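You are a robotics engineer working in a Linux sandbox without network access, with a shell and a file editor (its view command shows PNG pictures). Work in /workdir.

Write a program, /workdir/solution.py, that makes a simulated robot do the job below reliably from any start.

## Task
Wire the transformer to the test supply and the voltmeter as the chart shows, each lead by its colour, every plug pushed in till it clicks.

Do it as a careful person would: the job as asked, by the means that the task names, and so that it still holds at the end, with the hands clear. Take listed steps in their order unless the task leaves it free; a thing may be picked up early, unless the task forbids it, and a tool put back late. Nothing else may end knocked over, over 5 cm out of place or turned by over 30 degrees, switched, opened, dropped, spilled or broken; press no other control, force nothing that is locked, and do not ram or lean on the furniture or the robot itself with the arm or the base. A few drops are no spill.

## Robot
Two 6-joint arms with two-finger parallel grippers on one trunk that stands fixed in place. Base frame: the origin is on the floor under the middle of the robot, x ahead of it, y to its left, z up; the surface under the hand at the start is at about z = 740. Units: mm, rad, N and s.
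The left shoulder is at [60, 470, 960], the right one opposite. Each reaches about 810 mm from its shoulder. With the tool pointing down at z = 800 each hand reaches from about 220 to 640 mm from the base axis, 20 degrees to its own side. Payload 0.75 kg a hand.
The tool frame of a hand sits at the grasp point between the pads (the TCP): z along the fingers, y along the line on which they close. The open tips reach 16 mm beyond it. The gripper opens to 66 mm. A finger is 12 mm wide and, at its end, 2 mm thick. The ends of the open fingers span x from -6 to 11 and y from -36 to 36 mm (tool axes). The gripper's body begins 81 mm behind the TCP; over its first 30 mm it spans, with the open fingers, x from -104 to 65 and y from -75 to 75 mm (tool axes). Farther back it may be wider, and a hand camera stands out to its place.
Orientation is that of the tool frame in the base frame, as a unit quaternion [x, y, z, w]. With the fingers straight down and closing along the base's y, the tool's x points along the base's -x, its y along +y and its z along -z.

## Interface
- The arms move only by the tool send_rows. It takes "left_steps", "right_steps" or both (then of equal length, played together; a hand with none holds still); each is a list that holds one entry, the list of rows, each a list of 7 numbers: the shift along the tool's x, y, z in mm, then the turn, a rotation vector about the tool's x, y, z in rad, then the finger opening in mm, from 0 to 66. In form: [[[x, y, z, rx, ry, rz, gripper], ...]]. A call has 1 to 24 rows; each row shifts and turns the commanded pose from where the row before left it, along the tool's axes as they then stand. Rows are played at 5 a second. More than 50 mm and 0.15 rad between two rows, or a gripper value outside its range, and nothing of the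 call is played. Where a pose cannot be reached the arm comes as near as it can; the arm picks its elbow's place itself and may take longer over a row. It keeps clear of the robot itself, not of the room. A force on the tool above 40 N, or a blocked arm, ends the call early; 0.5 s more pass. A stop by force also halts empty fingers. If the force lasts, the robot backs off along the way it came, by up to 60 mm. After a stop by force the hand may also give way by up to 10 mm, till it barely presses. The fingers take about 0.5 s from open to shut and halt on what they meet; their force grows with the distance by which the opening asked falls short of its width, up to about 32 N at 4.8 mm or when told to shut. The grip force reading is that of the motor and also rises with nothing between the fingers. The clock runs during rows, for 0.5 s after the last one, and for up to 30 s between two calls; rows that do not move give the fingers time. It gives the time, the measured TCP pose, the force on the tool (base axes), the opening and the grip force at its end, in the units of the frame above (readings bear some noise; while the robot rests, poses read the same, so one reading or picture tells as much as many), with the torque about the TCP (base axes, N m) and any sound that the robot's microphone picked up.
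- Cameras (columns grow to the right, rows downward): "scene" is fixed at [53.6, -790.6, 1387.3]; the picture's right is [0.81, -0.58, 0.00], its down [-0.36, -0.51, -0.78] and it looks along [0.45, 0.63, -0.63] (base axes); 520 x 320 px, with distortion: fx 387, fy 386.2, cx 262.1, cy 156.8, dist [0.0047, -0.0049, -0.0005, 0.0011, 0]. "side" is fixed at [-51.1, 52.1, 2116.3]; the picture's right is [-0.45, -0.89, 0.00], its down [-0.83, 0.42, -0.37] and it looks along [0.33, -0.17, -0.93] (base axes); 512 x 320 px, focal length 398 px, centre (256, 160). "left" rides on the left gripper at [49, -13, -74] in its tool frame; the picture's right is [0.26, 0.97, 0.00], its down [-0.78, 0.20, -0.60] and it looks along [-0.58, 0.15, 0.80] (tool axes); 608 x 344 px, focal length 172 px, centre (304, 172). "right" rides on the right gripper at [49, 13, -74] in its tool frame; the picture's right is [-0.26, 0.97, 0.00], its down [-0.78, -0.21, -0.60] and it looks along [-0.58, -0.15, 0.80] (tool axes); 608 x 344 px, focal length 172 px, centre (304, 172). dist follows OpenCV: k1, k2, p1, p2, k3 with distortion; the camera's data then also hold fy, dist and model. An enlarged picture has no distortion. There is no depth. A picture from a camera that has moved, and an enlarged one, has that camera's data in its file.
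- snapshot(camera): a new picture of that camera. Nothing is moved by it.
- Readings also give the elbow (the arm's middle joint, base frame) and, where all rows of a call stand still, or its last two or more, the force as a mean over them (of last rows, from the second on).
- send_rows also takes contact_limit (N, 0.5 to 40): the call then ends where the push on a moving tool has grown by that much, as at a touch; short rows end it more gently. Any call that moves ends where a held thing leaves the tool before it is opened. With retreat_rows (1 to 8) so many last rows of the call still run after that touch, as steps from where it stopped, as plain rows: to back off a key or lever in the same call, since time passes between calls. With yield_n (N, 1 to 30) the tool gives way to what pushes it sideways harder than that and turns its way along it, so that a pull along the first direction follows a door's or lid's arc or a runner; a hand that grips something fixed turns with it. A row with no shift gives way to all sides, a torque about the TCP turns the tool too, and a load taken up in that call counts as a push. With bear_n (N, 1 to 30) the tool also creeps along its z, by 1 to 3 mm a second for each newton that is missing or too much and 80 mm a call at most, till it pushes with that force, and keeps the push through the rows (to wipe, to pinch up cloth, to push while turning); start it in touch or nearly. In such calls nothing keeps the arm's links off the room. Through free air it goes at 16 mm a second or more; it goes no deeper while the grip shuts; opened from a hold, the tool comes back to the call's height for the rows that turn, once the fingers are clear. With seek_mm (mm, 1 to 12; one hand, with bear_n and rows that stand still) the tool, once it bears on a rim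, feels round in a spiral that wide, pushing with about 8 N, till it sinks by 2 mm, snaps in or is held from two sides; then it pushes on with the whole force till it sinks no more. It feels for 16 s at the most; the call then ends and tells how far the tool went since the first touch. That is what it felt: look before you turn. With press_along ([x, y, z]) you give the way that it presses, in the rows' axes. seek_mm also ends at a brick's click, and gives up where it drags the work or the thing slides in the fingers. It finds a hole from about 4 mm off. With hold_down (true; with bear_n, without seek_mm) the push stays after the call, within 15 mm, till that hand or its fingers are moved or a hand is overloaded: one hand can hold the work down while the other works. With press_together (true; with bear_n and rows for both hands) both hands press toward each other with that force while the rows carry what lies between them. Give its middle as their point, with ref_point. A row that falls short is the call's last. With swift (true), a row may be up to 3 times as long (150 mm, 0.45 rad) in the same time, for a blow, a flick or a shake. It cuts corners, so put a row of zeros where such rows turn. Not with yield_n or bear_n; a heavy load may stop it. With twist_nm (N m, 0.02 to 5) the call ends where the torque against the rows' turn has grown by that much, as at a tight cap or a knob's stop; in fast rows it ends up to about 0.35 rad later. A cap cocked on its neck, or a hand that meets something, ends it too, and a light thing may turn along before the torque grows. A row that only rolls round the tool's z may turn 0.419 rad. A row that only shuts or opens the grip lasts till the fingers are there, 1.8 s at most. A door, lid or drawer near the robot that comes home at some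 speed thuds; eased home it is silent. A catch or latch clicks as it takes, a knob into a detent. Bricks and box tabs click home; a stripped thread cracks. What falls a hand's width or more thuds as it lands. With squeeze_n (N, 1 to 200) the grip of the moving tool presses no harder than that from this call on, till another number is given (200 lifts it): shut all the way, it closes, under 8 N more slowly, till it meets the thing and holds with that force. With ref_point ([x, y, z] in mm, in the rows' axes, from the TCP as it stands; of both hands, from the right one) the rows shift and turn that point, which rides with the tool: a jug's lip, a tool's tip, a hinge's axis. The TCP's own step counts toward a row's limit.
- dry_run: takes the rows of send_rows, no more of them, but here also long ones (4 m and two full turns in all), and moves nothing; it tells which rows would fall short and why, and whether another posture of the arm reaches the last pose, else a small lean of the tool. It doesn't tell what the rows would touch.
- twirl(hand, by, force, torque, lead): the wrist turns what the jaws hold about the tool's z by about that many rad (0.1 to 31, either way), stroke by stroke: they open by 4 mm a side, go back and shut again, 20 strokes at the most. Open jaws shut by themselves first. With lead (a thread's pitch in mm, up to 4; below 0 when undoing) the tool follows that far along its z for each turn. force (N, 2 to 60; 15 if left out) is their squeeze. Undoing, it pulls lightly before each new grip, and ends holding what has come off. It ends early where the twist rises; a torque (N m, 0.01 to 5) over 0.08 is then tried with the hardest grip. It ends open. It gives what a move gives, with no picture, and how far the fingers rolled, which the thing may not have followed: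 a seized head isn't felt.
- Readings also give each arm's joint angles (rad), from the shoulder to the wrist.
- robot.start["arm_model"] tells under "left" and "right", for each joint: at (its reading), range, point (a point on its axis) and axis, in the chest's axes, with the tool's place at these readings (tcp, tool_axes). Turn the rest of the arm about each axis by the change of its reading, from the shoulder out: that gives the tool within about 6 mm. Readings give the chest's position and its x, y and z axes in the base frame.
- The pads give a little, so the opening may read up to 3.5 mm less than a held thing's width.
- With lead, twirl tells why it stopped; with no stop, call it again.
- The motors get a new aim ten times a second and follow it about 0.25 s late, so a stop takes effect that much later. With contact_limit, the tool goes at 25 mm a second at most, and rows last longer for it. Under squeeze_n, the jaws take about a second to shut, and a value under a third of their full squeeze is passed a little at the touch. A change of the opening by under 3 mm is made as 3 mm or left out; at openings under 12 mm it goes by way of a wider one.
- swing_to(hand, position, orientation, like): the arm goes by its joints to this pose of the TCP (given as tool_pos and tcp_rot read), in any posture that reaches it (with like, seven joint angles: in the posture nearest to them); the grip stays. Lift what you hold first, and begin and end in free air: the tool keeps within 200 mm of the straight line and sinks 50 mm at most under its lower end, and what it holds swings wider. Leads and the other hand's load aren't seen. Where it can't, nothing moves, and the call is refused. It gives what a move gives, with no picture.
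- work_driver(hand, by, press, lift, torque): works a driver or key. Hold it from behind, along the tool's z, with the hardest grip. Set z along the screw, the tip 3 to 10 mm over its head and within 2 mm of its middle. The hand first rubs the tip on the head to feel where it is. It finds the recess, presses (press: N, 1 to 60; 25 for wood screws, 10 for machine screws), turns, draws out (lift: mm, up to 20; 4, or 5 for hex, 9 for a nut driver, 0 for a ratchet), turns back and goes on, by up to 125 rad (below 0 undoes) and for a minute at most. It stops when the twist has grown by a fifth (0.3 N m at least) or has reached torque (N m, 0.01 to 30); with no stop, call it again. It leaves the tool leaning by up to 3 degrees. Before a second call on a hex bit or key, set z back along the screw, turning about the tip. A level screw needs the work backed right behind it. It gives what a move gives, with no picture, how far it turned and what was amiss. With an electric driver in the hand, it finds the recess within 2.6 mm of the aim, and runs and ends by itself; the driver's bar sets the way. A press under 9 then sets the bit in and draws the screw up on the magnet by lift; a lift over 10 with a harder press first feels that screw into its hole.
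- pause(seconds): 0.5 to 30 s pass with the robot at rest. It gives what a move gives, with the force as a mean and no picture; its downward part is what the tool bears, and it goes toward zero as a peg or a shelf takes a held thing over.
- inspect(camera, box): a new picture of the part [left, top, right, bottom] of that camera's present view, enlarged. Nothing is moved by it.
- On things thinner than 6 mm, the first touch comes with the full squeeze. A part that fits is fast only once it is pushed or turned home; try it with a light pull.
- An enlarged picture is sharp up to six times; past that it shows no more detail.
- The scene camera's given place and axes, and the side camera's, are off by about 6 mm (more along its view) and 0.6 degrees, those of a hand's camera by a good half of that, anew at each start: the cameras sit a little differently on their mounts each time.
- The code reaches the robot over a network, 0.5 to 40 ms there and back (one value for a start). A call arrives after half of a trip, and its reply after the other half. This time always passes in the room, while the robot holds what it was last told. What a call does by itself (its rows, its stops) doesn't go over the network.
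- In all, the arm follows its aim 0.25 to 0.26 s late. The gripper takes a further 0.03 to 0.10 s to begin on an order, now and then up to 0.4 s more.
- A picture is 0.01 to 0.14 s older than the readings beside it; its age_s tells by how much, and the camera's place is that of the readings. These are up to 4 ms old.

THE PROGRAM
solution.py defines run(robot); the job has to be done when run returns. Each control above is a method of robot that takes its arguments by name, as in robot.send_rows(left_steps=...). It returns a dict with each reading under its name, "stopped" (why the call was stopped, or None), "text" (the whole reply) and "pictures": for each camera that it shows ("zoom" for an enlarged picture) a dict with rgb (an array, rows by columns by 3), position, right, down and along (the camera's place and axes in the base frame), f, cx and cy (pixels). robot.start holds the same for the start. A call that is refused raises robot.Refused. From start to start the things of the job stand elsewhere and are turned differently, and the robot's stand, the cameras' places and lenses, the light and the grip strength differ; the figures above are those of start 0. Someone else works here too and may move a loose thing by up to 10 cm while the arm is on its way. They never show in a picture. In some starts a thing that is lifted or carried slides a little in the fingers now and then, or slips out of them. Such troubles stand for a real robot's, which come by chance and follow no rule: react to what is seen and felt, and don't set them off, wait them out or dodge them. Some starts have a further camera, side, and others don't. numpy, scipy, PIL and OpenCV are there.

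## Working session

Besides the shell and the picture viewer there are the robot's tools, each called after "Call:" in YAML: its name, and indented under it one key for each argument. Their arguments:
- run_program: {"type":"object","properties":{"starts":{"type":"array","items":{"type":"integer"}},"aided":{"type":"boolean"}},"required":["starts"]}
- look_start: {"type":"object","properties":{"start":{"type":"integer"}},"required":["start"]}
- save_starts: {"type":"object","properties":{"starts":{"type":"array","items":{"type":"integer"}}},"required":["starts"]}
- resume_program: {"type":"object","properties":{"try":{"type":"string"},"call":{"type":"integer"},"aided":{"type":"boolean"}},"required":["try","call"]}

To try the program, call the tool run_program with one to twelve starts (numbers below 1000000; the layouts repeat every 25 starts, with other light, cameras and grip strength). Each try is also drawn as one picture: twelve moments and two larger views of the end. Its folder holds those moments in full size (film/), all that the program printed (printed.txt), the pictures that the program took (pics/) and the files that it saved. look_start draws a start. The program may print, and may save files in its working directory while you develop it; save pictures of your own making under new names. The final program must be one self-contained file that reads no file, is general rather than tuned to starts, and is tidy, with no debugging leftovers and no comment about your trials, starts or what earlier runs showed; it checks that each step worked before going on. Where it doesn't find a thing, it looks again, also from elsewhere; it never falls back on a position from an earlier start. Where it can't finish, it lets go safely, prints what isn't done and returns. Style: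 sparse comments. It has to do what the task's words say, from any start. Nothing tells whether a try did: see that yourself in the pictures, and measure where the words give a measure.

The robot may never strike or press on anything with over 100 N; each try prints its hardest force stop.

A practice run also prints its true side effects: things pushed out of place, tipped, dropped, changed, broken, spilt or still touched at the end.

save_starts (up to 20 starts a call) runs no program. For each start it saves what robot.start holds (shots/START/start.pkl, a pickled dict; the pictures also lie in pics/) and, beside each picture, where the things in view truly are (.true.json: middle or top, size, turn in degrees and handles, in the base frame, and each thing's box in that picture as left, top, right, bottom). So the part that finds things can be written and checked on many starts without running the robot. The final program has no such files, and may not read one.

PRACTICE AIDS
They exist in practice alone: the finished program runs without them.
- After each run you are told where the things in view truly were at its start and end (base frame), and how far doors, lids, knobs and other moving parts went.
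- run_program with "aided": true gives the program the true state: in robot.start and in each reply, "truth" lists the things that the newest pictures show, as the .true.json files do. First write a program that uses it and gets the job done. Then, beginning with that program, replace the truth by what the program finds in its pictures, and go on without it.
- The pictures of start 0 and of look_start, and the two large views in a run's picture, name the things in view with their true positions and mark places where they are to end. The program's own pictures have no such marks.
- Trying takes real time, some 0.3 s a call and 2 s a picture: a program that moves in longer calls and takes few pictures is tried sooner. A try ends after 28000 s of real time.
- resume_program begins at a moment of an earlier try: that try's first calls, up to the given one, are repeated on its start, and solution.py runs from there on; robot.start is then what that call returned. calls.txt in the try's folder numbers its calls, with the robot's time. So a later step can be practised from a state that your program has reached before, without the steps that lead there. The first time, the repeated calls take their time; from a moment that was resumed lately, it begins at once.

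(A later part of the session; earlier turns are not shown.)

```bash
cd /workdir/dev; cat src/s6*
```

```text
# ---------------------------------------------------------------- the job

PARK = np.array([-.47, -.55, 2.33, .22, 1.11, 2.43])
# Places (x, y, z) and turns (tilt, yaw, roll) from which the left hand sights the instruments
SIGHTS = (((-180, 120, 260), (45, 0, 0)), ((-170, 60, 200), (45, -25, -10)), ((-160, 220, 170), (45, 15, 15)),
          ((-120, 120, 130), (40, 20, -15)), ((-90, 200, 90), (35, 0, 10)), ((-90, 90, 90), (35, 0, -10)))
TRIES = 12


class Trouble(Exception):
    pass


class Job:
    def __init__(self, robot):
        self.robot = robot
        self.arms = [Arm(robot, side) for side in ('left', 'right')]
        for arm in self.arms:
            arm.pair = self.arms
        self.bench, self.shaken = Bench(np.zeros(3), np.eye(3)), False
        self.active, self.held, self.grasp = None, None, None
        self.seated, self.clicked, self.doubtful = set(), set(), set()
        self.loose = {colour: [] for colour in CHART}
        self.cords = {colour: np.zeros(MAP_POINTS.shape[:2], bool) for colour in CHART}
        self.tries = dict.fromkeys(CHART, 0)
        self.misses, self.costs = [], {}

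    def open_sockets(self, colour):
        return [socket for socket in CHART[colour] if socket not in self.seated]

    def boxes(self, cords=False):
        """The instruments and the seated plugs; if asked, also the room in which their cords hang."""
        sizes = [((-42, 0), (-7, 7), (-7, 7))] + cords * [((-110, 0), (-28, 28), (-57, 2))]
        seats = [self.bench.seat(socket) for socket in sorted(self.seated)]
        return np.array([*self.bench.boxes, *(bounds(seat.p + box_points(*size, 500) @ seat.A.T)
                                              for seat in seats for size in sizes)])

    def carried(self):
        return self.held.out_of(*self.active.pose())

    # moving about

    def other(self, arm):
        return self.arms[arm is self.arms[0]]

    def holds(self, arm):
        return self.held is not None and arm is self.active

    def room(self, arm, q, boxes):
        room = clearance(arm, q, max(arm.gap, arm.grip), boxes)
        if self.holds(arm) and not self.grasp.by_cord:
            room = min(room, box_distance(self.held.out_of(*arm.pose(q)).at(np.array([PIN, 0])), boxes) - 7)
        return room

    def routes(self, arm, q):
        """Ways to a posture, the lowest first. A lead is carried high, or it would rake the wired cords."""
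        p0, p1 = arm.pose()[0], arm.pose(q)[0]
        high = self.holds(arm) and not self.grasp.by_cord and self.seated and norm((p1 - p0)[:2]) > 45
        for up, back in ((0, 0), (1, 0), (30, 0), (30, 30), (70, 0), (70, 30), (70, 70), (130, 30), (130, -40)):
            if up >= 70 or not high:
                shares = (.03, .97) if high else (.15, .85)
                via = [np.r_[(p0 + u * (p1 - p0))[:2], max(p0[2], p1[2]) + up] - back * X for u in shares]
                yield arm.path(arm.q, q, via if up else [])
        if not self.holds(arm):
            free = np.array([-60, p1[1], 320])
            stops = [arm.q, arm.with_wrist(free, arm.q), arm.with_wrist(free, q), q]
            yield [step for a, b in zip(stops, stops[1:]) for step in arm.path(a, b)]

    def route(self, arm, q):
        """The first way to a posture that keeps clear, else the clearest."""
        boxes, tried = self.boxes(cords=True), []
        need = min(15, self.room(arm, arm.q, boxes), self.room(arm, q, boxes)) - 1
        for path in self.routes(arm, q):
            tried.append((min(self.room(arm, step, boxes) for step in path), path))
            if tried[-1][0] >= need:
                break
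        if tried[-1][0] < need: print('  go room %.0f need %.0f' % (max(r[0] for r in tried), need), q)  # DEV
        return max(tried, key=lambda r: r[0])[1]

    def travel(self, arm, q):
        """Bring the arm to this posture through free air."""
        for _ in range(3):
            arm.follow(self.route(arm, q), 20 if self.holds(arm) else 30)
            self.check(arm)
            if arm.reply['stopped']:
                arm.fingers(max(arm.grip, 40))
                self.withdraw(arm, 40)
            elif abs(arm.q - q).max() < .08:
                return
        if self.holds(arm) or arm.reply['stopped']:
            raise Trouble(f'the {arm.side} arm cannot get there')
        arm.swing(q)

    def withdraw(self, arm, by=HOVER):
        p, R = arm.pose()
        if not arm.line(p - by * R[:, 2]) and not arm.reply['stopped']:
            arm.line(arm.pose()[0] + by * Z)

    def park(self, arm):
        q = PARK * [arm.sign, 1, 1, arm.sign, 1, arm.sign]
        if abs(arm.q - q).max() > .15:
            self.travel(arm, q)

    def go(self, arm, q):
        self.park(self.other(arm))
        self.active = arm
        self.travel(arm, q)

    def check(self, arm):
        """After a move: what was held is still held, and nothing has caught."""
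        self.shaken |= bool(arm.reply['stopped'])
        if self.holds(arm) and arm.gap < .8 * self.grasp.gaps[0]:
            self.loose[self.held.colour].append(self.carried())
            self.held = None
            raise Trouble('the lead slipped out of the fingers')
        if self.holds(arm) and arm.reply['stopped']:
            raise Trouble('the lead or the hand caught on something')

    # seeing

    def sighting(self, arm, place, turn):
        q = posture(arm, np.multiply(place, [1, arm.sign, 1]), hand_axes(*np.multiply(turn, [1, arm.sign, arm.sign])))
        if q is None or self.room(arm, q, self.boxes(cords=True)) < 10:
            return False
        arm.grip = 66.
        self.go(arm, q)
        return True

    def calibrate(self, arm):
        for k, sight in 2 * list(enumerate(SIGHTS)):
            if k == 0 and len(arm.sightings) >= 6:
                return
            if (k < 2 or arm.sightings) and self.sighting(arm, *sight):
                view = arm.look()
                if not arm.mount_info.any():
                    arm.check_fingers(view)
                if arm.sight_panels(view, self.bench.edges):
                    middle = np.array([0, np.clip(arm.pose()[0][1], -200, 200), SOCKET_Z])
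                    arm.sight_panels(arm.look(middle, 300), self.bench.edges)
        if len(arm.sightings) < 4:
            raise Trouble(f'the {arm.side} camera does not find the instruments')

    def hide_plugs(self, view, sockets=()):
        for socket in (*self.seated, *sockets):
            view.hide(self.bench.seat(socket).hull(8.5))

    def find_transformer(self):
        """See whether the transformer has been shifted."""
        self.shaken = False
        for arm, sight in itertools.product((self.active, self.other(self.active)), (SIGHTS[1], SIGHTS[0])):
            if self.sighting(arm, *sight):
                view = arm.look(self.bench.p + SOCKET_Z * Z, 300)
                self.hide_plugs(view, self.doubtful)
                self.robot.note('transformer', t=view.t, R=view.R, mask=view.mask.copy(), p=self.bench.p, A=self.bench.A)  # DEV
                bench = self.bench.refitted(view)
                if bench:
                    print('  transformer at', bench.p, np.degrees(rotvec(bench.A)[2]).round(1))  # DEV
                    if max(norm(bench.seat(s).p - self.bench.seat(s).p) for s in WANTED) > 1.5:
                        self.bench, self.costs = bench, {}
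                    return

    def viewpoint(self, arm, point):
        """The cost of a posture that looks down on this part of the table, and that posture."""
        options, boxes = [], self.boxes(cords=True)
        for back, height, tilt, yaw in itertools.product((50, 15, -25), (130, 170), (30, 12), (0, -25)):
            p = np.array([min(point[0] - back, -90), point[1], height])
            q = posture(arm, p, hand_axes(tilt, arm.sign * yaw))
            if q is not None and clearance(arm, q, 66, boxes) > 15:
                twist = max(0, abs(q[3]) - 1.6)
                options.append((strain(q) + twist + (50 - back - tilt - yaw) / 60 + height / 80, q))
        cost, q = min(options, key=lambda o: o[0], default=(np.inf, None))
        return cost + 1.5 * (arm is not self.active), q

    def map_table(self, arm):
        """Take a picture and note the cords in it. Returns its top view and the detail there."""
        view = arm.look()
        self.hide_plugs(view)
        for low, high in self.bench.boxes[:-1]:
            view.hide(box_points(*zip(low, high), 500))
        self.robot.note('scan', t=view.t, R=view.R, mask=view.mask, colours=())  # DEV
        rgb, detail = top_view(view)
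        for colour, cord in self.cords.items():
            cord[detail > .55] = cord_pixels(rgb, colour)[detail > .55]
        return rgb, detail

    def scan(self, point, colours=(), arm=None):
        """Look down on a point; note the cords round it, and the plugs of these colours."""
        _, q, arm = min([(*self.viewpoint(a, point), a) for a in ([arm] if arm else self.arms)], key=lambda o: o[0])
        if q is None:
            return
        arm.grip = 66.
        self.go(arm, q)
        rgb, detail = self.map_table(arm)
        for colour in colours:
            known, wanted = self.loose[colour], len(self.open_sockets(colour))
            for guess in lying_plugs(rgb, detail > .4, colour)[:3]:
                if len(known) == wanted or any(norm(p.at(-15) - guess.at(-15)) < 20 for p in known):
                    continue
                plug = self.examine(arm, guess)
                if plug and all(norm(p.at(-15) - plug.at(-15)) > 11 for p in known):
                    known.append(plug)

    def examine(self, arm, guess):
        """A lying plug's pose from an enlarged picture, or None if it isn't there."""
        middle, sigma = guess.at(-10), [4, 3, 8, 4, 4, 1.5]
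        view = arm.look(middle, np.clip(21000 / norm(arm.camera()[0] - middle), 100, 220))
        self.robot.note('plug', t=view.t, R=view.R, mask=view.mask, colour=guess.colour, p=guess.p, A=guess.A, sigma=sigma)  # DEV
        plug = fit_plug(view, guess, sigma)
        if plug.fit + plug.score < 1.5:
            turned = fit_plug(view, plug.moved(np.array([0, 0, np.pi, 0, 0, 0])), sigma)
            plug = turned if turned.fit + 2 * turned.score > plug.fit + 2 * plug.score + .1 else plug
        plug.crowd = crowding(view, plug)
        print('  see', guess.colour, plug.at(-13).round(1), round(plug.yaw), '%.2f %.2f c%.1f' % (plug.score, plug.fit, plug.crowd), self.robot.error(plug), len(self.robot.log) - 1)  # DEV
        return plug if plug.plausible() else None

    def find(self, colour):
        """Look anew for this lead's loose plugs: where they were, then everywhere."""
        wanted = len(self.open_sockets(colour))
        places = [plug.at(-15) for plug in self.loose[colour]]
        near = np.mean([p[1] for p in places] or [SOCKETS[s][1] for s in CHART[colour]])
        grid = np.array(list(itertools.product((-70, -190), range(-360, 361, 140)))) + rng.uniform(-25, 25, 2)
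        self.loose[colour] = []
        for point in places + sorted(grid, key=lambda p: abs(p[1] - near)):
            self.scan(point, [colour])
            if len(self.loose[colour]) == wanted:
                return
        if not self.loose[colour]:
            self.tries[colour] += 3
            raise Trouble(f'no loose {colour} plug is to be seen')

    def look_at_held(self, view, sigma):
        """Refit the held plug in a picture of either hand's camera. Returns whether it fits."""
        p, R = self.active.pose()
        now = self.carried()
        for side in (-1, 1):
            view.hide(p + finger(FINGER_TIP, 15, side) @ R.T)
        self.robot.note('plug', t=view.t, R=view.R, mask=view.mask, colour=now.colour, p=now.p, A=now.A, sigma=sigma)  # DEV
        plug = fit_plug(view, now, sigma)
        if plug.fit < .7:
            plug = max(plug, fit_plug(view, now, np.multiply(sigma, 2.5)), key=lambda f: f.fit)
        h = plug.into(p, R); print('  held', h.at(PIN).round(1), 'ax %.1f %.1f' % (np.degrees(np.arctan2(h.axis[2], h.axis[0])), np.degrees(h.axis[1])), '%.2f %.2f' % (plug.score, plug.fit), self.robot.error(plug), len(self.robot.log) - 1)  # DEV
        fits = plug.fit > .5 or plug.plausible()
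        if fits:
            self.held = plug.into(p, R)
        return fits

    def sight_past(self, arm, view, sockets=()):
        """Lay the view onto the instruments' fronts, leaving out what stands before them."""
        mask = view.mask.copy()
        self.hide_plugs(view, sockets)
        if self.held:
            p, R = self.active.pose()
            view.hide(self.carried().hull(9))
            if arm is not self.active:
                view.hide(p + hand_points(20)[len(HAND_BODY):] @ R.T)
                view.hide(p + HAND_BODY @ R.T)
        t0 = view.t  # DEV
        found = arm.sight_panels(view, self.bench.edges.only(view.shows(view.project(self.bench.edges.P))))
        print('  sight', arm.side, found, int(view.fit[0]), int(view.fit[1]), (view.t - t0).round(1))  # DEV
        view.mask = mask
        return found

    def from_above(self, sigma, seat=None):
        """The holding hand's own camera tells how the plug lies sideways."""
        arm, middle = self.active, self.carried().at(-9)
        view = arm.look(.6 * middle + .4 * seat.p, 280) if seat else arm.look(middle, 170)
        if seat:
            self.sight_past(arm, view)
        view.mask = view.open
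        return self.look_at_held(view, sigma)

    def from_beside(self, sigma, seat):
        """The other hand's camera tells the plug's height and slope."""
        other = self.other(self.active)
        view = other.look(.5 * (self.carried().at(-9) + seat.p), 140)
        if not self.sight_past(other, view):
            self.shaken = True
            return False
        return self.look_at_held(view, sigma)

    def standing(self, view, socket):
        """How far a plug stands off the panel at this socket, or None if there is none."""
        seat = self.bench.seat(socket)
        plug = plug_in_socket(view, seat)
        self.robot.note('stand', t=view.t, R=view.R, mask=view.mask.copy(), socket=socket)  # DEV
        print('  stand', socket, plug and (plug.p - seat.p).round(1), plug and '%.2f %.2f' % (plug.score, plug.fit), plug and self.robot.error(plug), len(self.robot.log))  # DEV
        return plug and (seat.p - plug.p) @ seat.axis

    def survey(self, sockets):
        """Look down on neighbouring sockets. Returns how far each one's plug stands off."""
        middle, gaps = np.mean([self.bench.seat(s).at(-20) for s in sockets], 0), dict.fromkeys(sockets)
        for _, q, arm in sorted([(*self.viewpoint(arm, middle), arm) for arm in self.arms], key=lambda o: o[0]):
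            if q is not None and None in gaps.values():
                arm.grip = 66.
                self.go(arm, q)
                view = arm.look(middle, 170)
                self.sight_past(arm, view, sockets)
                for socket in sockets:
                    if gaps[socket] is None:
                        gaps[socket] = self.standing(view, socket)
< truncated lines 303-498 >
...(34, 18, 17, 8, 2, 0):
            if height == 17:
                arm.fingers(grasp.opening)
            arm.line(p + height * R[:, 2] / R[2, 2], R, 10)
            lag = arm.pose()[0][2] - p[2] - height
            if height == 0 or lag > 6: print('  down', height, (arm.pose()[0] - p).round(1), arm.force)  # DEV
            if arm.reply['stopped'] or lag > (8 if height else 4):
                raise Trouble(f'the fingers do not get down to the {plug.colour} plug')
        arm.fingers(0)
        if not grasp.gaps[0] < arm.gap < grasp.gaps[1]:
            raise Trouble(f'the fingers shut to {arm.gap:.1f} mm, not on the {plug.colour} lead')
        self.grasp, self.held = grasp, grasp.held(plug.colour)
        now = self.carried()
        self.held = Plug(plug.colour, np.r_[now.p[:2], FLAT], rz(np.radians(now.yaw))).into(*arm.pose())

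    def lift(self, plug):
        self.loose[plug.colour].remove(plug)
        self.withdraw(self.active)
        self.check(self.active)
        self.misses.pop()

    def release(self):
        arm, self.held = self.active, None
        arm.relax()
        arm.fingers(22)
        self.withdraw(arm)
        self.shaken |= bool(arm.reply['stopped'])

    def put_down(self, spot):
        arm = self.active
        way = self.laying(self.grasp, self.held, spot, 0)
        if not way:
            raise Trouble('the plug cannot be laid down there')
        _, q, (p, R) = way
        self.go(arm, q)
        for height in (15, 4, 0):
            arm.line(p + height * Z, R, 10)
            self.check(arm)
            if arm.pose()[0][2] > p[2] + height + 8:
                break
        self.loose[spot.colour].append(spot)
        self.release()

    def relocate(self, plug, socket):
        """Move a plug that is hard to take. Returns whether a way was found."""
        for dx, dy in ((-70, 0), (0, -130), (0, 130)):
            self.scan(plug.at(-15) + [dx, dy, 0])
        holds = self.holds_on(plug)
        best = min(self.relocation(plug, socket, holds), self.tug(holds), key=lambda o: o[0])
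        if best[0] == np.inf:
            return False
        _, thing, grasp, spot = best
        print(' relocate %.1f' % best[0], grasp.arm.side, grasp.tilt, grasp.skew, grasp.forward, grasp.place, thing.at(grasp.place), round(thing.yaw), '->', spot.p, len(self.robot.log))  # DEV
        self.pick(thing, grasp)
        self.lift(plug)
        self.put_down(spot)
        return True

    def aim_at(self, seat):
        """The plug's axes for going into the socket, and the posture at the stand-off."""
        ways = insertions(self.active, self.held, seat, self.boxes(), 1)
        if not ways:
            raise Trouble('the plug, as it is held, cannot be brought to its socket')
        return ways[0][1:]

    def bring(self, seat, A, gap, speed=8):
        """Move the pin's tip to this distance before the hole."""
        self.active.line(*holding(self.held, seat.at(-PIN - gap), A), speed)
        self.check(self.active)

    def present(self, seat):
        """Carry the plug before its socket, with the other hand looking on."""
        arm = self.active
        A, q = self.aim_at(seat)
        above = arm.nearest(*holding(self.held, seat.at(-62) + 16 * Z, A), q)
        self.go(arm, above if above is not None and self.room(arm, above, self.boxes()) > 0 else q)
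        if not self.from_above([2, 4, .8, 3, .3, 1]):
            raise Trouble(f'what the fingers hold does not look like the {seat.colour} plug')
        self.bring(seat, A, 33, 15)
        self.watch(seat)

    def line_up(self, seat):
        """Bring the pin's tip just before the hole. Returns the plug's axes."""
        for _ in range(3):
            seen = self.from_beside([2, 8, .5, 2.5, .3, 2], seat)
            if not (self.from_above([2, .2, .8, .3, .8, .15], seat) and seen):
                raise Trouble('the plug does not lie in the fingers as it should')
            A, _ = self.aim_at(seat)
            start = (seat.p - self.carried().at(PIN)) @ seat.axis
            for gap in (24, 15, 8):
                if gap < start or gap == 15:
                    self.bring(seat, A, gap)
            self.from_beside([1, 3, .3, 1, .1, 1], seat)
            for gap in (5, 3, 2, 1, 1):
                self.bring(seat, A, gap)
                now = self.carried().into(seat.p, seat.A)
                miss = now.at(PIN)
                if gap <= 3: print('  near', miss.round(1), np.degrees(now.axis[1:]).round(1))  # DEV
                if gap <= 3 and norm(miss[1:]) < .8 or miss[0] > -1:
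                    break
            if norm(miss[1:]) < 1.4 and norm(now.axis[1:]) < .04:
                break
            self.active.line(self.active.pose()[0] - 22 * seat.axis, speed=8)
        return A

    def push(self, seat, A):
        """Push the plug straight in, harder where it halts, till it clicks or will go no farther.

        For the last stretch the elbow stands, since its friction would trip the force stop.
        """
        self.robot.check(self, 'push', seat, A); trace = []  # DEV
        arm, S = self.active, seat.A
        trim, joints, force, last = np.zeros(6), np.ones(6), 0., None
        weight = np.array([1, 1, 1, 10, 100, 150])
        arm.clicked, dip, ease, asked, shoulder = False, 0., 0., 0., None
        for k in range(70):
            now = self.carried().into(seat.p, S)
            depth = now.at(PIN)[0]
            inside = depth > 2.5
            halt = 0 if last is None else ramp(depth - last, 1., .2)
            force, last = force + 1.5 * halt, depth
            if arm.clicked or force > (36 if inside else 14) or depth > PIN + 4:
                break
            if depth > 7.5 or norm(arm.force) > 29:
                joints[2] = 0
                ease = np.clip(ease + (.003 if norm(arm.force) > 29 else -.0005), .003, .02)
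            guide = now.at(-20 if inside else PIN)
            J = np.kron(np.eye(2), S.T) @ arm.jacobian(arm.q)
            J[:3] += np.cross(J[3:].T, guide - S.T @ (arm.pose()[0] - seat.p)).T
            M = J * weight[:, None] * joints
            solve = np.linalg.solve(M.T @ M + 30 * np.eye(6), M.T * weight)
            error = np.r_[.3 * Z - guide, rotvec(S.T @ A @ now.A.T)] * [0, not inside, 1, joints[2], 1, 1]
            trim = (trim + .25 * error) * [0, not inside, 0, joints[2], 1, 1]
            step = solve @ (error + [1.2 - .5 * halt, 0, 0, 0, 0, 0])
            step[1] -= .5 * halt * solve[1, 0]
            load = force * X + inside * halt * 4 * np.sin(k * np.pi / 2) * Y
            aim = (arm.q + arm.sag + step + PLAY * np.clip(step / 8e-4, -1, 1) + np.clip(solve @ trim, -.012, .012)
                   + load @ J[:3] / STIFFNESS)
            if shoulder is not None:
                moved = arm.q[1] - shoulder
                dip += np.clip(asked - moved, -.005, .005) + .002 * np.clip(asked / 8e-4, -1, 1) * (abs(moved) < 3e-4)
            aim[1:3] += dip, ease
            asked, shoulder = step[1], arm.q[1]
            played = arm.play(arm.spaced([aim]))
            tip = self.carried().into(seat.p, S).at(PIN); trace.append('%.0f:%.1f,%.1f,%.1f,%.0f' % (force, *tip, norm(arm.force)))  # DEV
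            self.robot.note('push', q=arm.q, aim=arm.aim, tip=tip, force=force, F=arm.force, J=J, axis=self.carried().axis, E=self.robot.error(self.carried()))  # DEV
            if not played or arm.gap < 9:
                break
        print('  push', arm.clicked, arm.force, len(self.robot.log), ' '.join(trace), self.robot.error(self.carried()))  # DEV
        self.shaken |= not arm.clicked or last > PIN + 1.5
        arm.relax()
        return arm.clicked

    def accept(self, socket):
        self.seated.add(socket)
        self.clicked.add(socket)
        self.doubtful.discard(socket)
        self.costs = {}
        if self.held:
            self.release()

    def insert(self, socket):
        arm, seat = self.active, self.bench.seat(socket)
        self.present(seat)
        for _ in range(2):
            self.robot.check(self, 'insert', socket)  # DEV
            A = self.line_up(seat)
            self.doubtful.add(socket)
            if self.push(seat, A):
                return self.accept(socket)
            self.check(arm)
            depth = self.carried().into(seat.p, seat.A).at(PIN)[0]
            seen = self.from_beside([1, 10, .5, 2, .2, 2], seat)
            now = self.carried().into(seat.p, seat.A)
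            if depth > 4 and seen and norm(now.at(-now.p[0])) < 2.5:
                self.release()
                break
            arm.line(arm.pose()[0] - (25 + depth) * seat.axis, speed=8)
            self.check(arm)
        raise Trouble(f'the plug did not click into {socket}')

    def press_home(self, socket, gap):
        """Take a fresh grip on a plug that stands part way in its socket, and push it in."""
        seat = self.bench.seat(socket)
        grasps = [Grasp(arm, tilt) for arm in self.arms for tilt in (30, 25, 35)]
        grasp = min(grasps, key=lambda g: self.insertion_cost(g, socket) + .04 * abs(g.tilt - 30))
        arm, held = grasp.arm, grasp.held()
        ways = insertions(arm, held, seat, self.boxes(), 1)
        if not ways:
            raise Trouble(f'{socket} is out of reach')
        _, A, q = ways[0]
        p, R = holding(held, seat.at(-gap), A)
        back = unit(R[:, 2] + .3 * seat.axis)
        arm.grip = 50.
        self.go(arm, arm.nearest(p - 45 * back, R, q))
        view = arm.look(seat.at(-18), 260)
        self.sight_past(arm, view, [socket])
        seen = self.standing(view, socket)
        gap = gap if seen is None else seen
        if socket in self.clicked and gap < 2:
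            return self.accept(socket)
        p, R = holding(held, seat.at(-gap), A)
        arm.grip = 22.
        for away in (25, 10, 3, 0):
            arm.line(p - away * back, R, 10)
        arm.fingers(0)
        if not grasp.gaps[0] < arm.gap < grasp.gaps[1] + 1:
            raise Trouble(f'the fingers shut to {arm.gap:.1f} mm, not on the {seat.colour} plug')
        self.grasp, self.held = grasp, Plug(seat.colour, seat.at(-gap) - .5 * Z, A).into(*arm.pose())
        if self.push(seat, A):
            return self.accept(socket)
        self.release()
        raise Trouble(f'the plug did not click into {socket}')

    def step(self, colour):
        self.robot.check(self, 'step', colour)  # DEV
        if self.shaken:
            self.find_transformer()
        for socket in self.doubtful.intersection(CHART[colour]):
            gap = self.survey([socket])[socket]
            if gap is not None:
                return self.press_home(socket, gap)
            self.doubtful.discard(socket)
            self.clicked.discard(socket)
        self.find(colour)
        plug, socket, grasp = self.choose(colour)
        print(colour, plug.at(-13).round(), round(plug.yaw), 'c%.1f ->' % plug.crowd, socket, grasp and (grasp.arm.side, grasp.tilt, grasp.skew), 't', self.active.reply['time'], len(self.robot.log))  # DEV
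        hard = grasp is None or self.missed(plug.at(-22)) % 3
        if not hard and self.tries[colour] < TRIES / 2:
            hard = grasp.obstruction(plug, self.hanging()) > 3.5
        if hard and self.relocate(plug, socket):
            return
        if grasp is None:
            raise Trouble(f'the {colour} plug cannot be brought within reach of {socket}')
        self.pick(plug, grasp)
        self.from_above([3, .3, 2, 3, .7, .3])
        self.lift(plug)
        self.insert(socket)

    def recover(self):
        """Lay down what is held and lift the open hand."""
        arm = self.active
        if self.held:
            now = self.carried()
            spots = [Plug(now.colour, np.array([min(now.p[0], -60), now.p[1], FLAT]), rz(np.radians(now.yaw)))]
            if not arm.reply['stopped']:
                spots = [spot for _, spot in self.spots(now)[:30]] + spots
            try:
                self.put_down(next((s for s in spots if self.laying(self.grasp, self.held, s, 3)), spots[-1]))
            except (Trouble, self.robot.Refused):
                if self.held:
                    self.loose[now.colour].append(self.carried())
                    arm.line(arm.pose()[0] * [1, 1, 0] + 25 * Z, contact_limit=25)
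                    self.release()
        if arm and arm.pose()[0][2] < 75:
            arm.fingers(max(26, arm.grip))
            self.withdraw(arm)

    def verify(self):
        """Look at every seated plug, and reopen the sockets whose plug has come out."""
        if self.shaken:
            self.find_transformer()
        for group in GROUPS:
            sockets = [socket for socket in group if socket in self.seated]
            for socket, gap in self.survey(sockets).items() if sockets else ():
                if gap is None or gap > 3:
                    print('REOPEN', socket, gap)  # DEV
                    self.seated.remove(socket)
                    self.doubtful.add(socket)

    def prepare(self):
        for arm in self.arms:
            arm.swing(PARK * [arm.sign, 1, 1, arm.sign, 1, arm.sign])
        for arm in self.arms[::-1]:
            self.calibrate(arm)
            print(arm.side, len(arm.sightings), np.degrees(arm.cal[:6]), arm.cal[6:9], np.degrees(arm.cal[9:12]), arm.cal[12:])  # DEV
            for y in (90, 280):
                self.scan((-100, arm.sign * y), CHART, arm)

    def attempt(self, action, *args):
        """Returns whether the action went through; if not, says why and frees the hand."""
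        try:
            action(*args)
            return True
        except (Trouble, self.robot.Refused, np.linalg.LinAlgError) as trouble:
            print('setback:', trouble)
            print('  at', len(self.robot.log))  # DEV
            self.troubles = getattr(self, 'troubles', 0) + 1  # DEV
            if action != self.recover:
                self.attempt(self.recover)
            return False

    def wire(self):
        for _ in range(3):
            while colours := [c for c in CHART if self.open_sockets(c) and self.tries[c] < TRIES]:
                colour = self.next_lead(colours)
                self.tries[colour] += 1
                self.attempt(self.step, colour)
                if getattr(self, 'troubles', 0) > 8: return  # DEV
            seated = len(self.seated)
            if self.attempt(self.verify) and len(self.seated) == seated:
                return

    def work(self):
        if any(self.attempt(self.prepare) for _ in range(2)):
            self.wire()
        for arm in self.arms:
            self.attempt(self.park, arm)
        for socket, colour in WANTED.items():
            if socket not in self.seated:
                print(f'not done: the {colour} plug is not seen to be home in {socket}')
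        if len(self.seated) == len(WANTED):
            print('done: all ten plugs clicked home')
        print('time', self.arms[0].reply['time'], self.arms[1].reply['time'])  # DEV


def run(robot):
    Job(robot).work()
```

```bash
cd /workdir/dev; sed -n 300,502p src/s6*
```

```text
                for socket in sockets:
                    if gaps[socket] is None:
                        gaps[socket] = self.standing(view, socket)
        return gaps

    def watch(self, seat):
        """Bring the other hand's camera beside this socket."""
        other, options = self.other(self.active), []
        p, R = self.active.pose()
        boxes = np.r_[self.boxes(cords=True), [bounds(p + HAND_BODY @ R.T) + [[-20, -20, -20], [35, 20, 20]]]]
        f, c = other.lens
        for (aside, height), tilt, yaw, roll in itertools.product(
                ((190, 95), (230, 110), (280, 125), (230, 135), (280, 155)), (50, 35), (15, 35, 55), (0, 15, 30)):
            R = hand_axes(tilt, -other.sign * yaw, -other.sign * roll)
            eye = seat.p + [-75, other.sign * aside, height]
            d = (seat.at(-25) - eye) @ R @ other.mount[1]
            off = abs(f * d[:2] / d[2] - [0, -35]) / (c - [75, 75])
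            q = posture(other, eye - R @ other.mount[0], R) if d[2] > 0 and off.max() < 1 else None
            if q is not None and clearance(other, q, 66, boxes) > 12:
                hidden = other.hidden(q, seat.at(np.arange(0, -61, -20)))
                steep = 10 * max(0, height / aside - .5)
                options.append((strain(q) + aside / 60 + steep + off.max() + .6 * hidden, q))
        if not options:
            raise Trouble('the other hand cannot look on')
        other.grip = 66.
        self.travel(other, min(options, key=lambda o: o[0])[1])

    # planning

    def insertion_cost(self, grasp, socket):
        key = grasp.arm.side, grasp.tilt, socket
        if key not in self.costs:
            ways = insertions(grasp.arm, grasp.held(), self.bench.seat(socket), self.boxes(), 7)
            self.costs[key] = ways[0][0] if ways else np.inf
        return self.costs[key]

    def missed(self, point):
        """How often the fingers have failed to take something here."""
        return sum(norm(point[:2] - miss[:2]) < 14 for miss in self.misses)

    def hanging(self, also=()):
        """The cords that hang from the sockets, by colour."""
        seats = {colour: [self.bench.seat(s) for s in sockets if s in self.seated or s in also]
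                 for colour, sockets in CHART.items()}
        return {colour: hanging_cord(ends) for colour, ends in seats.items() if ends}

    def direct(self, plug, socket, also=()):
        """The cost and the grasp for taking this plug straight to the socket."""
        best, boxes, cords = (np.inf, None), self.boxes(), self.hanging(also)
        for arm, tilt, skew in itertools.product(self.arms, (30, 25, 35, 20), (0, -8, 8, -16, 16, -24, 24)):
            grasp = Grasp(arm, tilt, skew)
            cost = .04 * (abs(skew) + abs(tilt - 30)) + self.insertion_cost(grasp, socket)
            if cost < best[0]:
                cost += grasp.obstruction(plug, cords)
            way = grasp.approach(plug, boxes, 4) if cost < best[0] else None
            if way and cost + way[1] < best[0]:
                best = cost + way[1], grasp
        return best

    def choose(self, colour):
        """The plug to take next, its socket, and the grasp if it can go there directly."""
        options = []
        for plug, socket in itertools.product(self.loose[colour], self.open_sockets(colour)):
            seat = self.bench.seat(socket)
            cost, grasp = self.direct(plug, socket)
            cost = min(cost, 8) + abs(plug.p[1] - seat.p[1]) / 200 + 2 * plug.crowd + 4 * self.missed(plug.at(-22))
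            for other, last in itertools.product(self.loose[colour], self.open_sockets(colour)):
                if other is not plug and last != socket:
                    apart = other.at(-BODY) - seat.at(-40)
                    turn = np.radians(np.clip(apart[1] * .45, -70, 70) - other.yaw)
                    after = other.moved(np.array([0, 0, turn, 0, 0, 0]))
                    crossed = apart[1] * (other.p[1] - plug.p[1]) < 0
                    cost += (.7 * min(self.direct(after, last, [socket])[0], 8) + max(0, norm(apart) - 200) / 15
                             + 5 * crossed + 2 * ramp(abs(apart[1]), 45, 20) * ramp(apart[0], -70, -30))
            options.append((cost, plug, socket, grasp))
        return min(options, key=lambda o: o[0])[1:]

    def hindrance(self, first, second):
        """How much wiring the first lead would cover or sweep along the second one's plugs."""
        cost, cord = 0, hanging_cord([self.bench.seat(s) for s in CHART[first]])[:, :2]
        for plug in self.loose[second]:
            cost += (ramp(norm(cord - plug.at(-18)[:2]), 50, 15) * (1 + 1.5 * ramp(cord[:, 0], -85, -50))).max()
            if len(self.loose[first]) == 2:
                loop = [p.at(s)[:2] for p in self.loose[first] for s in (-BODY, -195)]
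                inside = cv2.pointPolygonTest(cv2.convexHull(np.float32(loop)), tuple(map(float, plug.at(-18)[:2])), True)
                cost += 2 * ramp(inside, -12, 8)
        return cost

    def next_lead(self, colours):
        """A lead that is begun, else the one that least hinders the rest; one that failed often waits."""
        colours = [c for c in colours if self.tries[c] < TRIES / 2] or colours
        for colour in colours:
            if len(self.open_sockets(colour)) == 1:
                return colour
        table = {pair: self.hindrance(*pair) for pair in itertools.permutations(colours, 2)}
        return min(itertools.permutations(colours),
                   key=lambda order: sum(table[pair] for pair in itertools.combinations(order, 2)))[0]

    def clutter(self, colour):
        """The distance to the other leads at each place of the table."""
        cords = np.any([cord for other, cord in self.cords.items() if other != colour], 0).astype(np.uint8)
        cords &= cv2.blur(cords * 25, (5, 5)) > 5
        return MAP_STEP * cv2.distanceTransform(1 - cords, cv2.DIST_L2, 3)

    def spots(self, plug):
        """Free places to lay this plug within its cord's reach, the best first: (cost, the plug there)."""
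        clutter, spots = self.clutter(plug.colour), []
        ends = [self.bench.seat(s).at(-40) for s in CHART[plug.colour] if s in self.seated]
        ends += [p.at(-40) for p in self.loose[plug.colour] if p is not plug]
        seats = np.array([self.bench.seat(s).at(-60)[:2] for s in self.seated]).reshape(-1, 2)
        for x, y in itertools.product((-50, -75, -100, -130, -160), range(-360, 361, 20)):
            spot = Plug(plug.colour, np.array([x, y, FLAT]), np.eye(3))
            cost = 4 * ramp(on_map(clutter, spot.at(np.array([5, -20, -45]))), 45, 12).mean()
            cost += 3 * ramp(norm(seats - spot.at(-18)[:2]), 75, 40).max(initial=0)
            for span in (norm(end - spot.at(-40)) for end in ends[:1]):
                cost += max(0, span - 140) / 40 + max(0, span - 230) / 4 + 3 * ramp(span, 60, 30)
            spots.append((cost + norm(spot.p - plug.p) / 200, spot))
        return sorted(spots, key=lambda s: s[0])

    def laying(self, grasp, held, spot, margin):
        """How to lay the held plug there, coming from the pin's side: (cost, first posture, pose), or None."""
        shift, boxes = 55 * Z + (35 if grasp.by_cord else 0) * spot.axis, self.boxes()
        for k, grip in enumerate([held] + grasp.by_cord * [grasp.square(tilt).held() for tilt in (10, -8)]):
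            p, R = holding(grip, spot.p, spot.A)
            p[2] = max(p[2] + .5, 1.5 - (FINGER_TIP[:4] @ R[2]).min()) + 2 * k
            way = stroke(grasp.arm, p, R, shift, 26, boxes, margin, grasp.forward)
            if way:
                return way[1] + .5 * k, way[0], (p, R)
        return None

    def holds_on(self, plug):
        """Ways to get hold of a plug or its cord, the best first: (cost, what is held, the grasp)."""
        boxes, cords, clutter, holds = self.boxes(), self.hanging(), self.clutter(plug.colour), []
        places = [(-18, plug), (-8, plug)] + along_cord(self.cords[plug.colour], plug)[::2]
        for (place, thing), arm, (tilt, forward) in itertools.product(places, self.arms, (
                (15, True), (30, True), (0, True), (-10, False), (10, False), (25, False))):
            point, options = thing.at(place), []
            price = 3 * ramp(on_map(clutter, point)[0], 16, 5) + 4 * self.missed(point) + 1.5 * (not forward)
            price += 2 * plug.crowd if thing is plug else 1.5 + (-place - 50) / 50
            for skew in (0, -20, 20, -35, 35) if thing is plug else (0, -25, 25, -45, 45):
                grasp = Grasp(arm, tilt, skew, place, forward)
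                way = grasp.approach(thing, boxes, 3)
                if way:
                    options.append((price + way[1] + .03 * abs(skew) + grasp.obstruction(thing, cords), thing, grasp))
            holds += sorted(options, key=lambda o: o[0])[:1]
        return sorted(holds, key=lambda h: h[0])

    def relocation(self, plug, socket, holds):
        """The best way to lay the plug where it can be taken for its socket: (cost, what is held, grasp, spot)."""
        best, holds = (np.inf,), [hold for hold in holds if hold[2].place > -115][:40]
        for cost, spot in self.spots(plug) if holds else ():
            if cost + holds[0][0] > min(best[0] - 1, 14):
                break
            costs = [self.direct(spot.moved(np.array([0, 0, turn, 0, 0, 0])), socket)[0] for turn in (-.4, 0, .4)]
            cost += np.inf if costs[1] == np.inf else np.minimum(costs, 9).mean()
            for price, thing, grasp in holds:
                way = self.laying(grasp, grasp.held(), spot, 4) if cost + price < best[0] else None
                if way and cost + price + way[0] < best[0]:
                    best = cost + price + way[0], thing, grasp, spot
        return best

    def tug(self, holds):
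        """The best way to pull a plug into the open by its cord: (cost, what is held, grasp, spot)."""
        best, cords = (np.inf,), self.hanging()
        for (price, thing, grasp), along, length in itertools.product(holds, (1.5, .5), (90, 60)):
            if grasp.by_cord and price + 8 < best[0]:
                A = thing.A @ rz(np.radians(grasp.skew))
                point = thing.at(grasp.place) - length * unit(X + along * thing.axis)
                spot = Plug(thing.colour, point - grasp.place * A[:, 0], A)
                way = self.laying(grasp, grasp.held(), spot, 4)
                cost = price + 11 - length / 30 + (way[0] + grasp.square().obstruction(spot, cords) if way else np.inf)
                if cost < best[0]:
                    best = cost, thing, grasp, spot
        return best

    # handling

    def pick(self, plug, grasp):
        """Take a lying plug, or its cord. The fingers come down shut, so that no cord gets between them."""
        arm = grasp.arm
        for _ in range(3):
            way = grasp.approach(plug, self.boxes(), 0)
            if not way:
                raise Trouble(f'the {plug.colour} plug is out of reach')
            arm.grip = 50.
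            self.go(arm, way[0])
            if grasp.by_cord:
                self.map_table(arm)
            seen = onto_cord(self.cords[plug.colour], plug, grasp.place) if grasp.by_cord else self.examine(arm, plug)
            if not seen or seen.axis @ plug.axis < 0:
                self.misses.append(plug.at(grasp.place))
                raise Trouble(f'the {plug.colour} plug is not where it was')
            shift, plug = norm(seen.at(PIN) - plug.at(PIN)) + norm(seen.at(-BODY) - plug.at(-BODY)), seen
            if shift < 20:
                break
        p, R = grasp.pose(plug)
        self.misses.append(plug.at(grasp.place))
        arm.fingers(0)
        for height in (34, 18, 17, 8, 2, 0):
            if height == 17:
                arm.fingers(grasp.opening)
            arm.line(p + height * R[:, 2] / R[2, 2], R, 10)
            lag = arm.pose()[0][2] - p[2] - height
```

```bash
cd /workdir/dev; cat src/s5*; cat src/s1*
```

```text
# ---------------------------------------------------------------- clearances and grasps

def box_points(x, y, z, spacing=16):
    """Points along the edges of a box."""
    axes = [np.linspace(a, b, int(abs(b - a) / spacing) + 2) for a, b in (x, y, z)]
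    P = np.stack(np.meshgrid(*axes), -1).reshape(-1, 3)
    return P[sum(np.isin(P[:, k], ends) * 1 for k, ends in enumerate((x, y, z))) >= 2]


HAND_BODY = np.vstack([box_points((-35, 35), (-75, 75), (-111, -81)),
                       box_points((-110, -40), (-26, 26), (-152, -81)),
                       box_points((35, 68), (-30, 30), (-111, -66)),
                       box_points((-42, 42), (-45, 45), (-240, -111), 30)])
FINGER_BODY = np.vstack([np.linspace(FINGER_TIP[:4], FINGER_TIP[4:], 9).reshape(-1, 3), FINGER_ROOT])
# The supply, its knob, the voltmeter, the chart's stand
FIXTURES = np.array([[[0, 154, -9], [160, 282, 116]], [[-15, 160, 70], [0, 190, 101]],
                     [[0, -254, -9], [90, -150, 139]], [[150, -330, -9], [400, 330, 520]]], float)
PLATFORM_FRONT, PLATFORM_TOP = 172., 835.


def bounds(P):
    return np.array([P.min(0), P.max(0)])


class Bench:
    """The instruments. The transformer stands loose: p and A place it."""

    def __init__(self, p, A):
        self.p, self.A = p, A
        self.edges = e = panel_edges()
        k = e.part == 'transformer'
        e.P[k], e.T[k], e.N[k] = e.P[k] @ A.T + p, e.T[k] @ A.T, e.N[k] @ A.T
        slices = [box_points((0, 136), (y, y + 59), (-9, 107), 500) for y in range(-120, 110, 59)]
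        self.boxes = np.array([*(bounds(P @ A.T + p) for P in slices), *FIXTURES])

    def seat(self, socket):
        """The plug that belongs in this socket, as it stands when it is home."""
        part, y = SOCKETS[socket]
        plug = Plug(WANTED[socket], np.array([0, y, SOCKET_Z]), np.eye(3))
        return plug.out_of(self.p, self.A) if part == 'transformer' else plug

    def refitted(self, view):
        """The bench with the transformer where this view shows it, or None if it isn't found."""
        t, R, edges = view.t, view.R, panel_edges().only(self.edges.part == 'transformer')
        for shift, turn in ((4, .03), (15, .08), (45, .2), (45, .2)):
            view.t, view.R = self.A.T @ (t - self.p), self.A.T @ R
            G = np.c_[turn * np.r_[Z, np.cross(Z, view.t - 68 * X)], shift * np.eye(6)[:, 3:5]]
            cov = G @ G.T + np.diag(POSE_SIGMA ** 2)
            match_sketch(view, cov, 118)
            ok, seen, _ = edges.fit(view, cov, (10, 8, 6, 4, 3, 2))
            print('  transformer', ok.sum(), seen.sum())  # DEV
            if ok.sum() > max(70, .6 * seen.sum()):
                turn = R @ view.R.T
                return Bench((t + turn @ (SOCKET_Z * Z - view.t)) * [1, 1, 0], rz(rotvec(turn)[2]))
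        return None


def hanging_cord(seats):
    """Roughly where a lead's cord hangs, with one or both of its plugs in."""
    u = np.pi / 2 * (1 - np.cos(np.linspace(0, np.pi, 50)))[:, None]
    a, b = seats[0].at(-40), seats[-1].at(-40)
    depth, bow = np.sqrt(21000 - .25 * norm(b - a) ** 2), abs(np.sin(u))
    return a + (1 - np.cos(u)) / 2 * (b - a) - depth * bow ** .6 * X - 42 * bow ** .85 * Z


def hand_points(gap):
    return np.vstack([HAND_BODY, finger(FINGER_BODY, gap, 1), finger(FINGER_BODY, gap, -1)])


def box_distance(P, boxes):
    out = np.maximum(boxes[:, None, 0] - P, P - boxes[:, None, 1])
    return (norm(np.maximum(out, 0)) + np.minimum(out.max(-1), 0)).min()


def clearance(arm, q, gap, boxes):
    """How far the hand stays from the boxes, the table and the robot's own stand."""
    p, R = arm.pose(q)
    P = p + hand_points(gap) @ R.T
    base = P - arm.cal[6:9]
    radius = norm(base[:, :2] - arm.shoulder[:2])
    own = min(np.maximum(base[:, 0] - PLATFORM_FRONT, base[:, 2] - PLATFORM_TOP).min(),
              np.maximum(radius - 120, base[:, 2] - 870).min(), (radius - 85).min())
    return min(box_distance(P, boxes), own - 12, P[:len(HAND_BODY), 2].min() - 10)


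def strain(q):
    """How awkward a posture is; infinite where it is not to be used."""
    room = np.minimum(q - LOW, HIGH - q)
    if room.min() < .05 or q[2] < .85 or abs(q[4]) < .16:
        return np.inf
    return 12 * max(0, 1.4 - q[2]) ** 2 + 8 * max(0, .35 - abs(q[4])) + 6 * max(0, .2 - room[3:].min())


def posture(arm, p, R, forward=True):
    """The least awkward posture for a pose. The wrist keeps to one winding, so cords don't twist."""
    options = [q for q in arm.solutions(p, R) if not forward or arm.sign * (q[3] + q[5]) > 0]
    q = min(options, key=lambda q: strain(q) + (0 if forward else abs(q[3])), default=None)
    return q if q is not None and strain(q) < np.inf else None


def stroke(arm, p, R, shift, gap, boxes, margin, forward=True):
    """The first posture and the cost of coming straight to a pose from p + shift, or None."""
    qs = [posture(arm, p, R, forward)]
    if qs[0] is None:
        return None
    for u in (.5, 1):
        q = arm.nearest(p + u * shift, R, qs[-1])
        if q is None or strain(q) == np.inf or abs(q - qs[-1]).max() > .7:
            return None
        qs.append(q)
    room = min(clearance(arm, q, gap, boxes) for q in qs[::2])
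    if room < margin:
        return None
    return qs[-1], max(map(strain, qs)) + .15 * max(0, margin + 8 - room)


HOVER, STANDOFF = 68., 40.


class Grasp:
    """A way to take a lying plug: the hand's tilt, its turn off the plug's axis, the place held."""

    def __init__(self, arm, tilt, skew=0., place=-22., forward=True):
        self.arm, self.tilt, self.skew, self.place, self.forward = arm, tilt, skew, place, forward
        self.by_cord = place < -BODY
        self.gaps = (.5, 6.) if self.by_cord else (10.5, 13.2)
        self.opening = 26. if abs(skew) <= 25 else 32.

    def pose(self, plug):
        R = hand_axes(self.tilt, plug.yaw + self.skew + (0 if self.forward else 180))
        height = (0 if self.by_cord else 1.2) - (FINGER_TIP[:4] @ R[2]).min()
        tip, way = np.array([3.75, 0, 16]), unit(np.array([.07, 0, 1]))
        pad = R @ (tip + way * (FLAT - height - R[2] @ tip) / (R[2] @ way))
        return np.r_[plug.at(self.place)[:2] - pad[:2], height], R

    def approach(self, plug, boxes, margin):
        p, R = self.pose(plug)
        return stroke(self.arm, p, R, -HOVER * R[:, 2], self.opening, boxes, margin, self.forward)

    def brushing(self, plug, cord):
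        """How much the fingers would press on this cord as they come down (0 to 1)."""
        p, R = self.pose(plug)
        x, y, z = ((cord - p) @ R).T
        rise = np.clip(16 - z, 0, 55)
        return ramp(np.minimum(5 + .28 * rise - abs(x - 2), self.opening / 2 + 3 + .39 * rise - abs(y)).max(), -8, 12)

    def obstruction(self, plug, cords):
        """The cost of the hanging cords. The plug's own, when pressed, swings the plug away."""
        return sum((5 if colour == plug.colour else 1.5) * self.brushing(plug, cord) for colour, cord in cords.items())

    def square(self, tilt=None):
        return Grasp(self.arm, self.tilt if tilt is None else tilt, 0, self.place, self.forward)

    def held(self, colour=''):
        """Where the plug should lie in the tool's axes once the fingers have shut on it."""
        plug = Plug(colour, FLAT * Z, np.eye(3))
        return plug.into(*self.square().pose(plug))


def holding(held, front, A):
    """The tool's pose that puts the held plug's front there with these axes."""
    R = A @ held.A.T
    return front - R @ held.p, R


def insertions(arm, held, seat, boxes, margin):
    """Ways to push the held plug home, the best first: (cost, the plug's axes, posture at the stand-off)."""
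    found = []
    for roll in np.radians(np.arange(-20, 41, 5)) * -arm.sign:
        A = seat.A @ rx(roll)
        way = stroke(arm, *holding(held, seat.p, A), -STANDOFF * seat.axis, 20, boxes, margin)
        if way:
            found.append((way[1] + 2.5 * roll ** 2 + .5 * abs(roll), A, way[0]))
    return sorted(found, key=lambda f: f[0])
"""Wire the transformer to the test supply and the voltmeter.

Work is done in the bench frame: the origin lies on the table under the middle of the
transformer's panel, x runs into the panels, y to the left, z up.
"""
import itertools

import cv2
import numpy as np
from scipy.ndimage import gaussian_filter1d
from scipy.spatial.transform import Rotation

CHART = {
    'brown': ('supply L', 'primary 230 V'),
    'blue': ('supply N', 'primary 0'),
    'green': ('supply earth', 'transformer earth'),
    'black': ('voltmeter COM', 'secondary 0'),
    'red': ('voltmeter V', 'secondary 24 V'),
}

# Instrument fronts: socket -> (instrument, y)
SOCKETS = {
    'supply L': ('supply', 255.8), 'supply N': ('supply', 217.8), 'supply earth': ('supply', 179.9),
    'transformer earth': ('transformer', 95.), 'primary 0': ('transformer', 59.),
    'primary 230 V': ('transformer', 23.), 'secondary 0': ('transformer', -23.),
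    'secondary 12 V': ('transformer', -59.), 'secondary 24 V': ('transformer', -95.),
    'voltmeter COM': ('voltmeter', -182.), 'voltmeter V': ('voltmeter', -222.),
}
WANTED = {socket: colour for colour, sockets in CHART.items() for socket in sockets}
GROUPS = (('voltmeter V', 'voltmeter COM'), ('secondary 24 V', 'secondary 0'),
          ('primary 230 V', 'primary 0', 'transformer earth'), ('supply earth', 'supply N', 'supply L'))
SOCKET_Z = 48.
TABLE_Z = 740.

# Plug, along its axis from the front of its body
PIN, BODY, CONE, FLAT = 13.3, 30., 9.3, 6.47

X, Y, Z = np.eye(3)
rng = np.random.default_rng(0)


def rx(a):
    c, s = np.cos(a), np.sin(a)
    return np.array([[1, 0, 0], [0, c, -s], [0, s, c]])


def ry(a):
    c, s = np.cos(a), np.sin(a)
    return np.array([[c, 0, s], [0, 1, 0], [-s, 0, c]])


def rz(a):
    c, s = np.cos(a), np.sin(a)
    return np.array([[c, -s, 0], [s, c, 0], [0, 0, 1]])


def rot(v):
    return Rotation.from_rotvec(v).as_matrix()


def rotvec(R):
    return Rotation.from_matrix(R).as_rotvec()


def norm(v):
    return np.linalg.norm(v, axis=-1)


def unit(v):
    return v / (norm(v)[..., None] + 1e-12)


def ramp(x, lo, hi):
    return np.clip((x - lo) / (hi - lo), 0, 1)


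def wrap(a):
    return (a + np.pi) % (2 * np.pi) - np.pi


def hand_axes(tilt, yaw=0., roll=0.):
    """Fingers down and leaning forward by tilt, the camera in front (degrees)."""
    tilt, yaw, roll = np.radians([tilt, yaw, roll])
    return rz(yaw) @ rx(roll) @ ry(np.pi - tilt) @ rz(np.pi)
```

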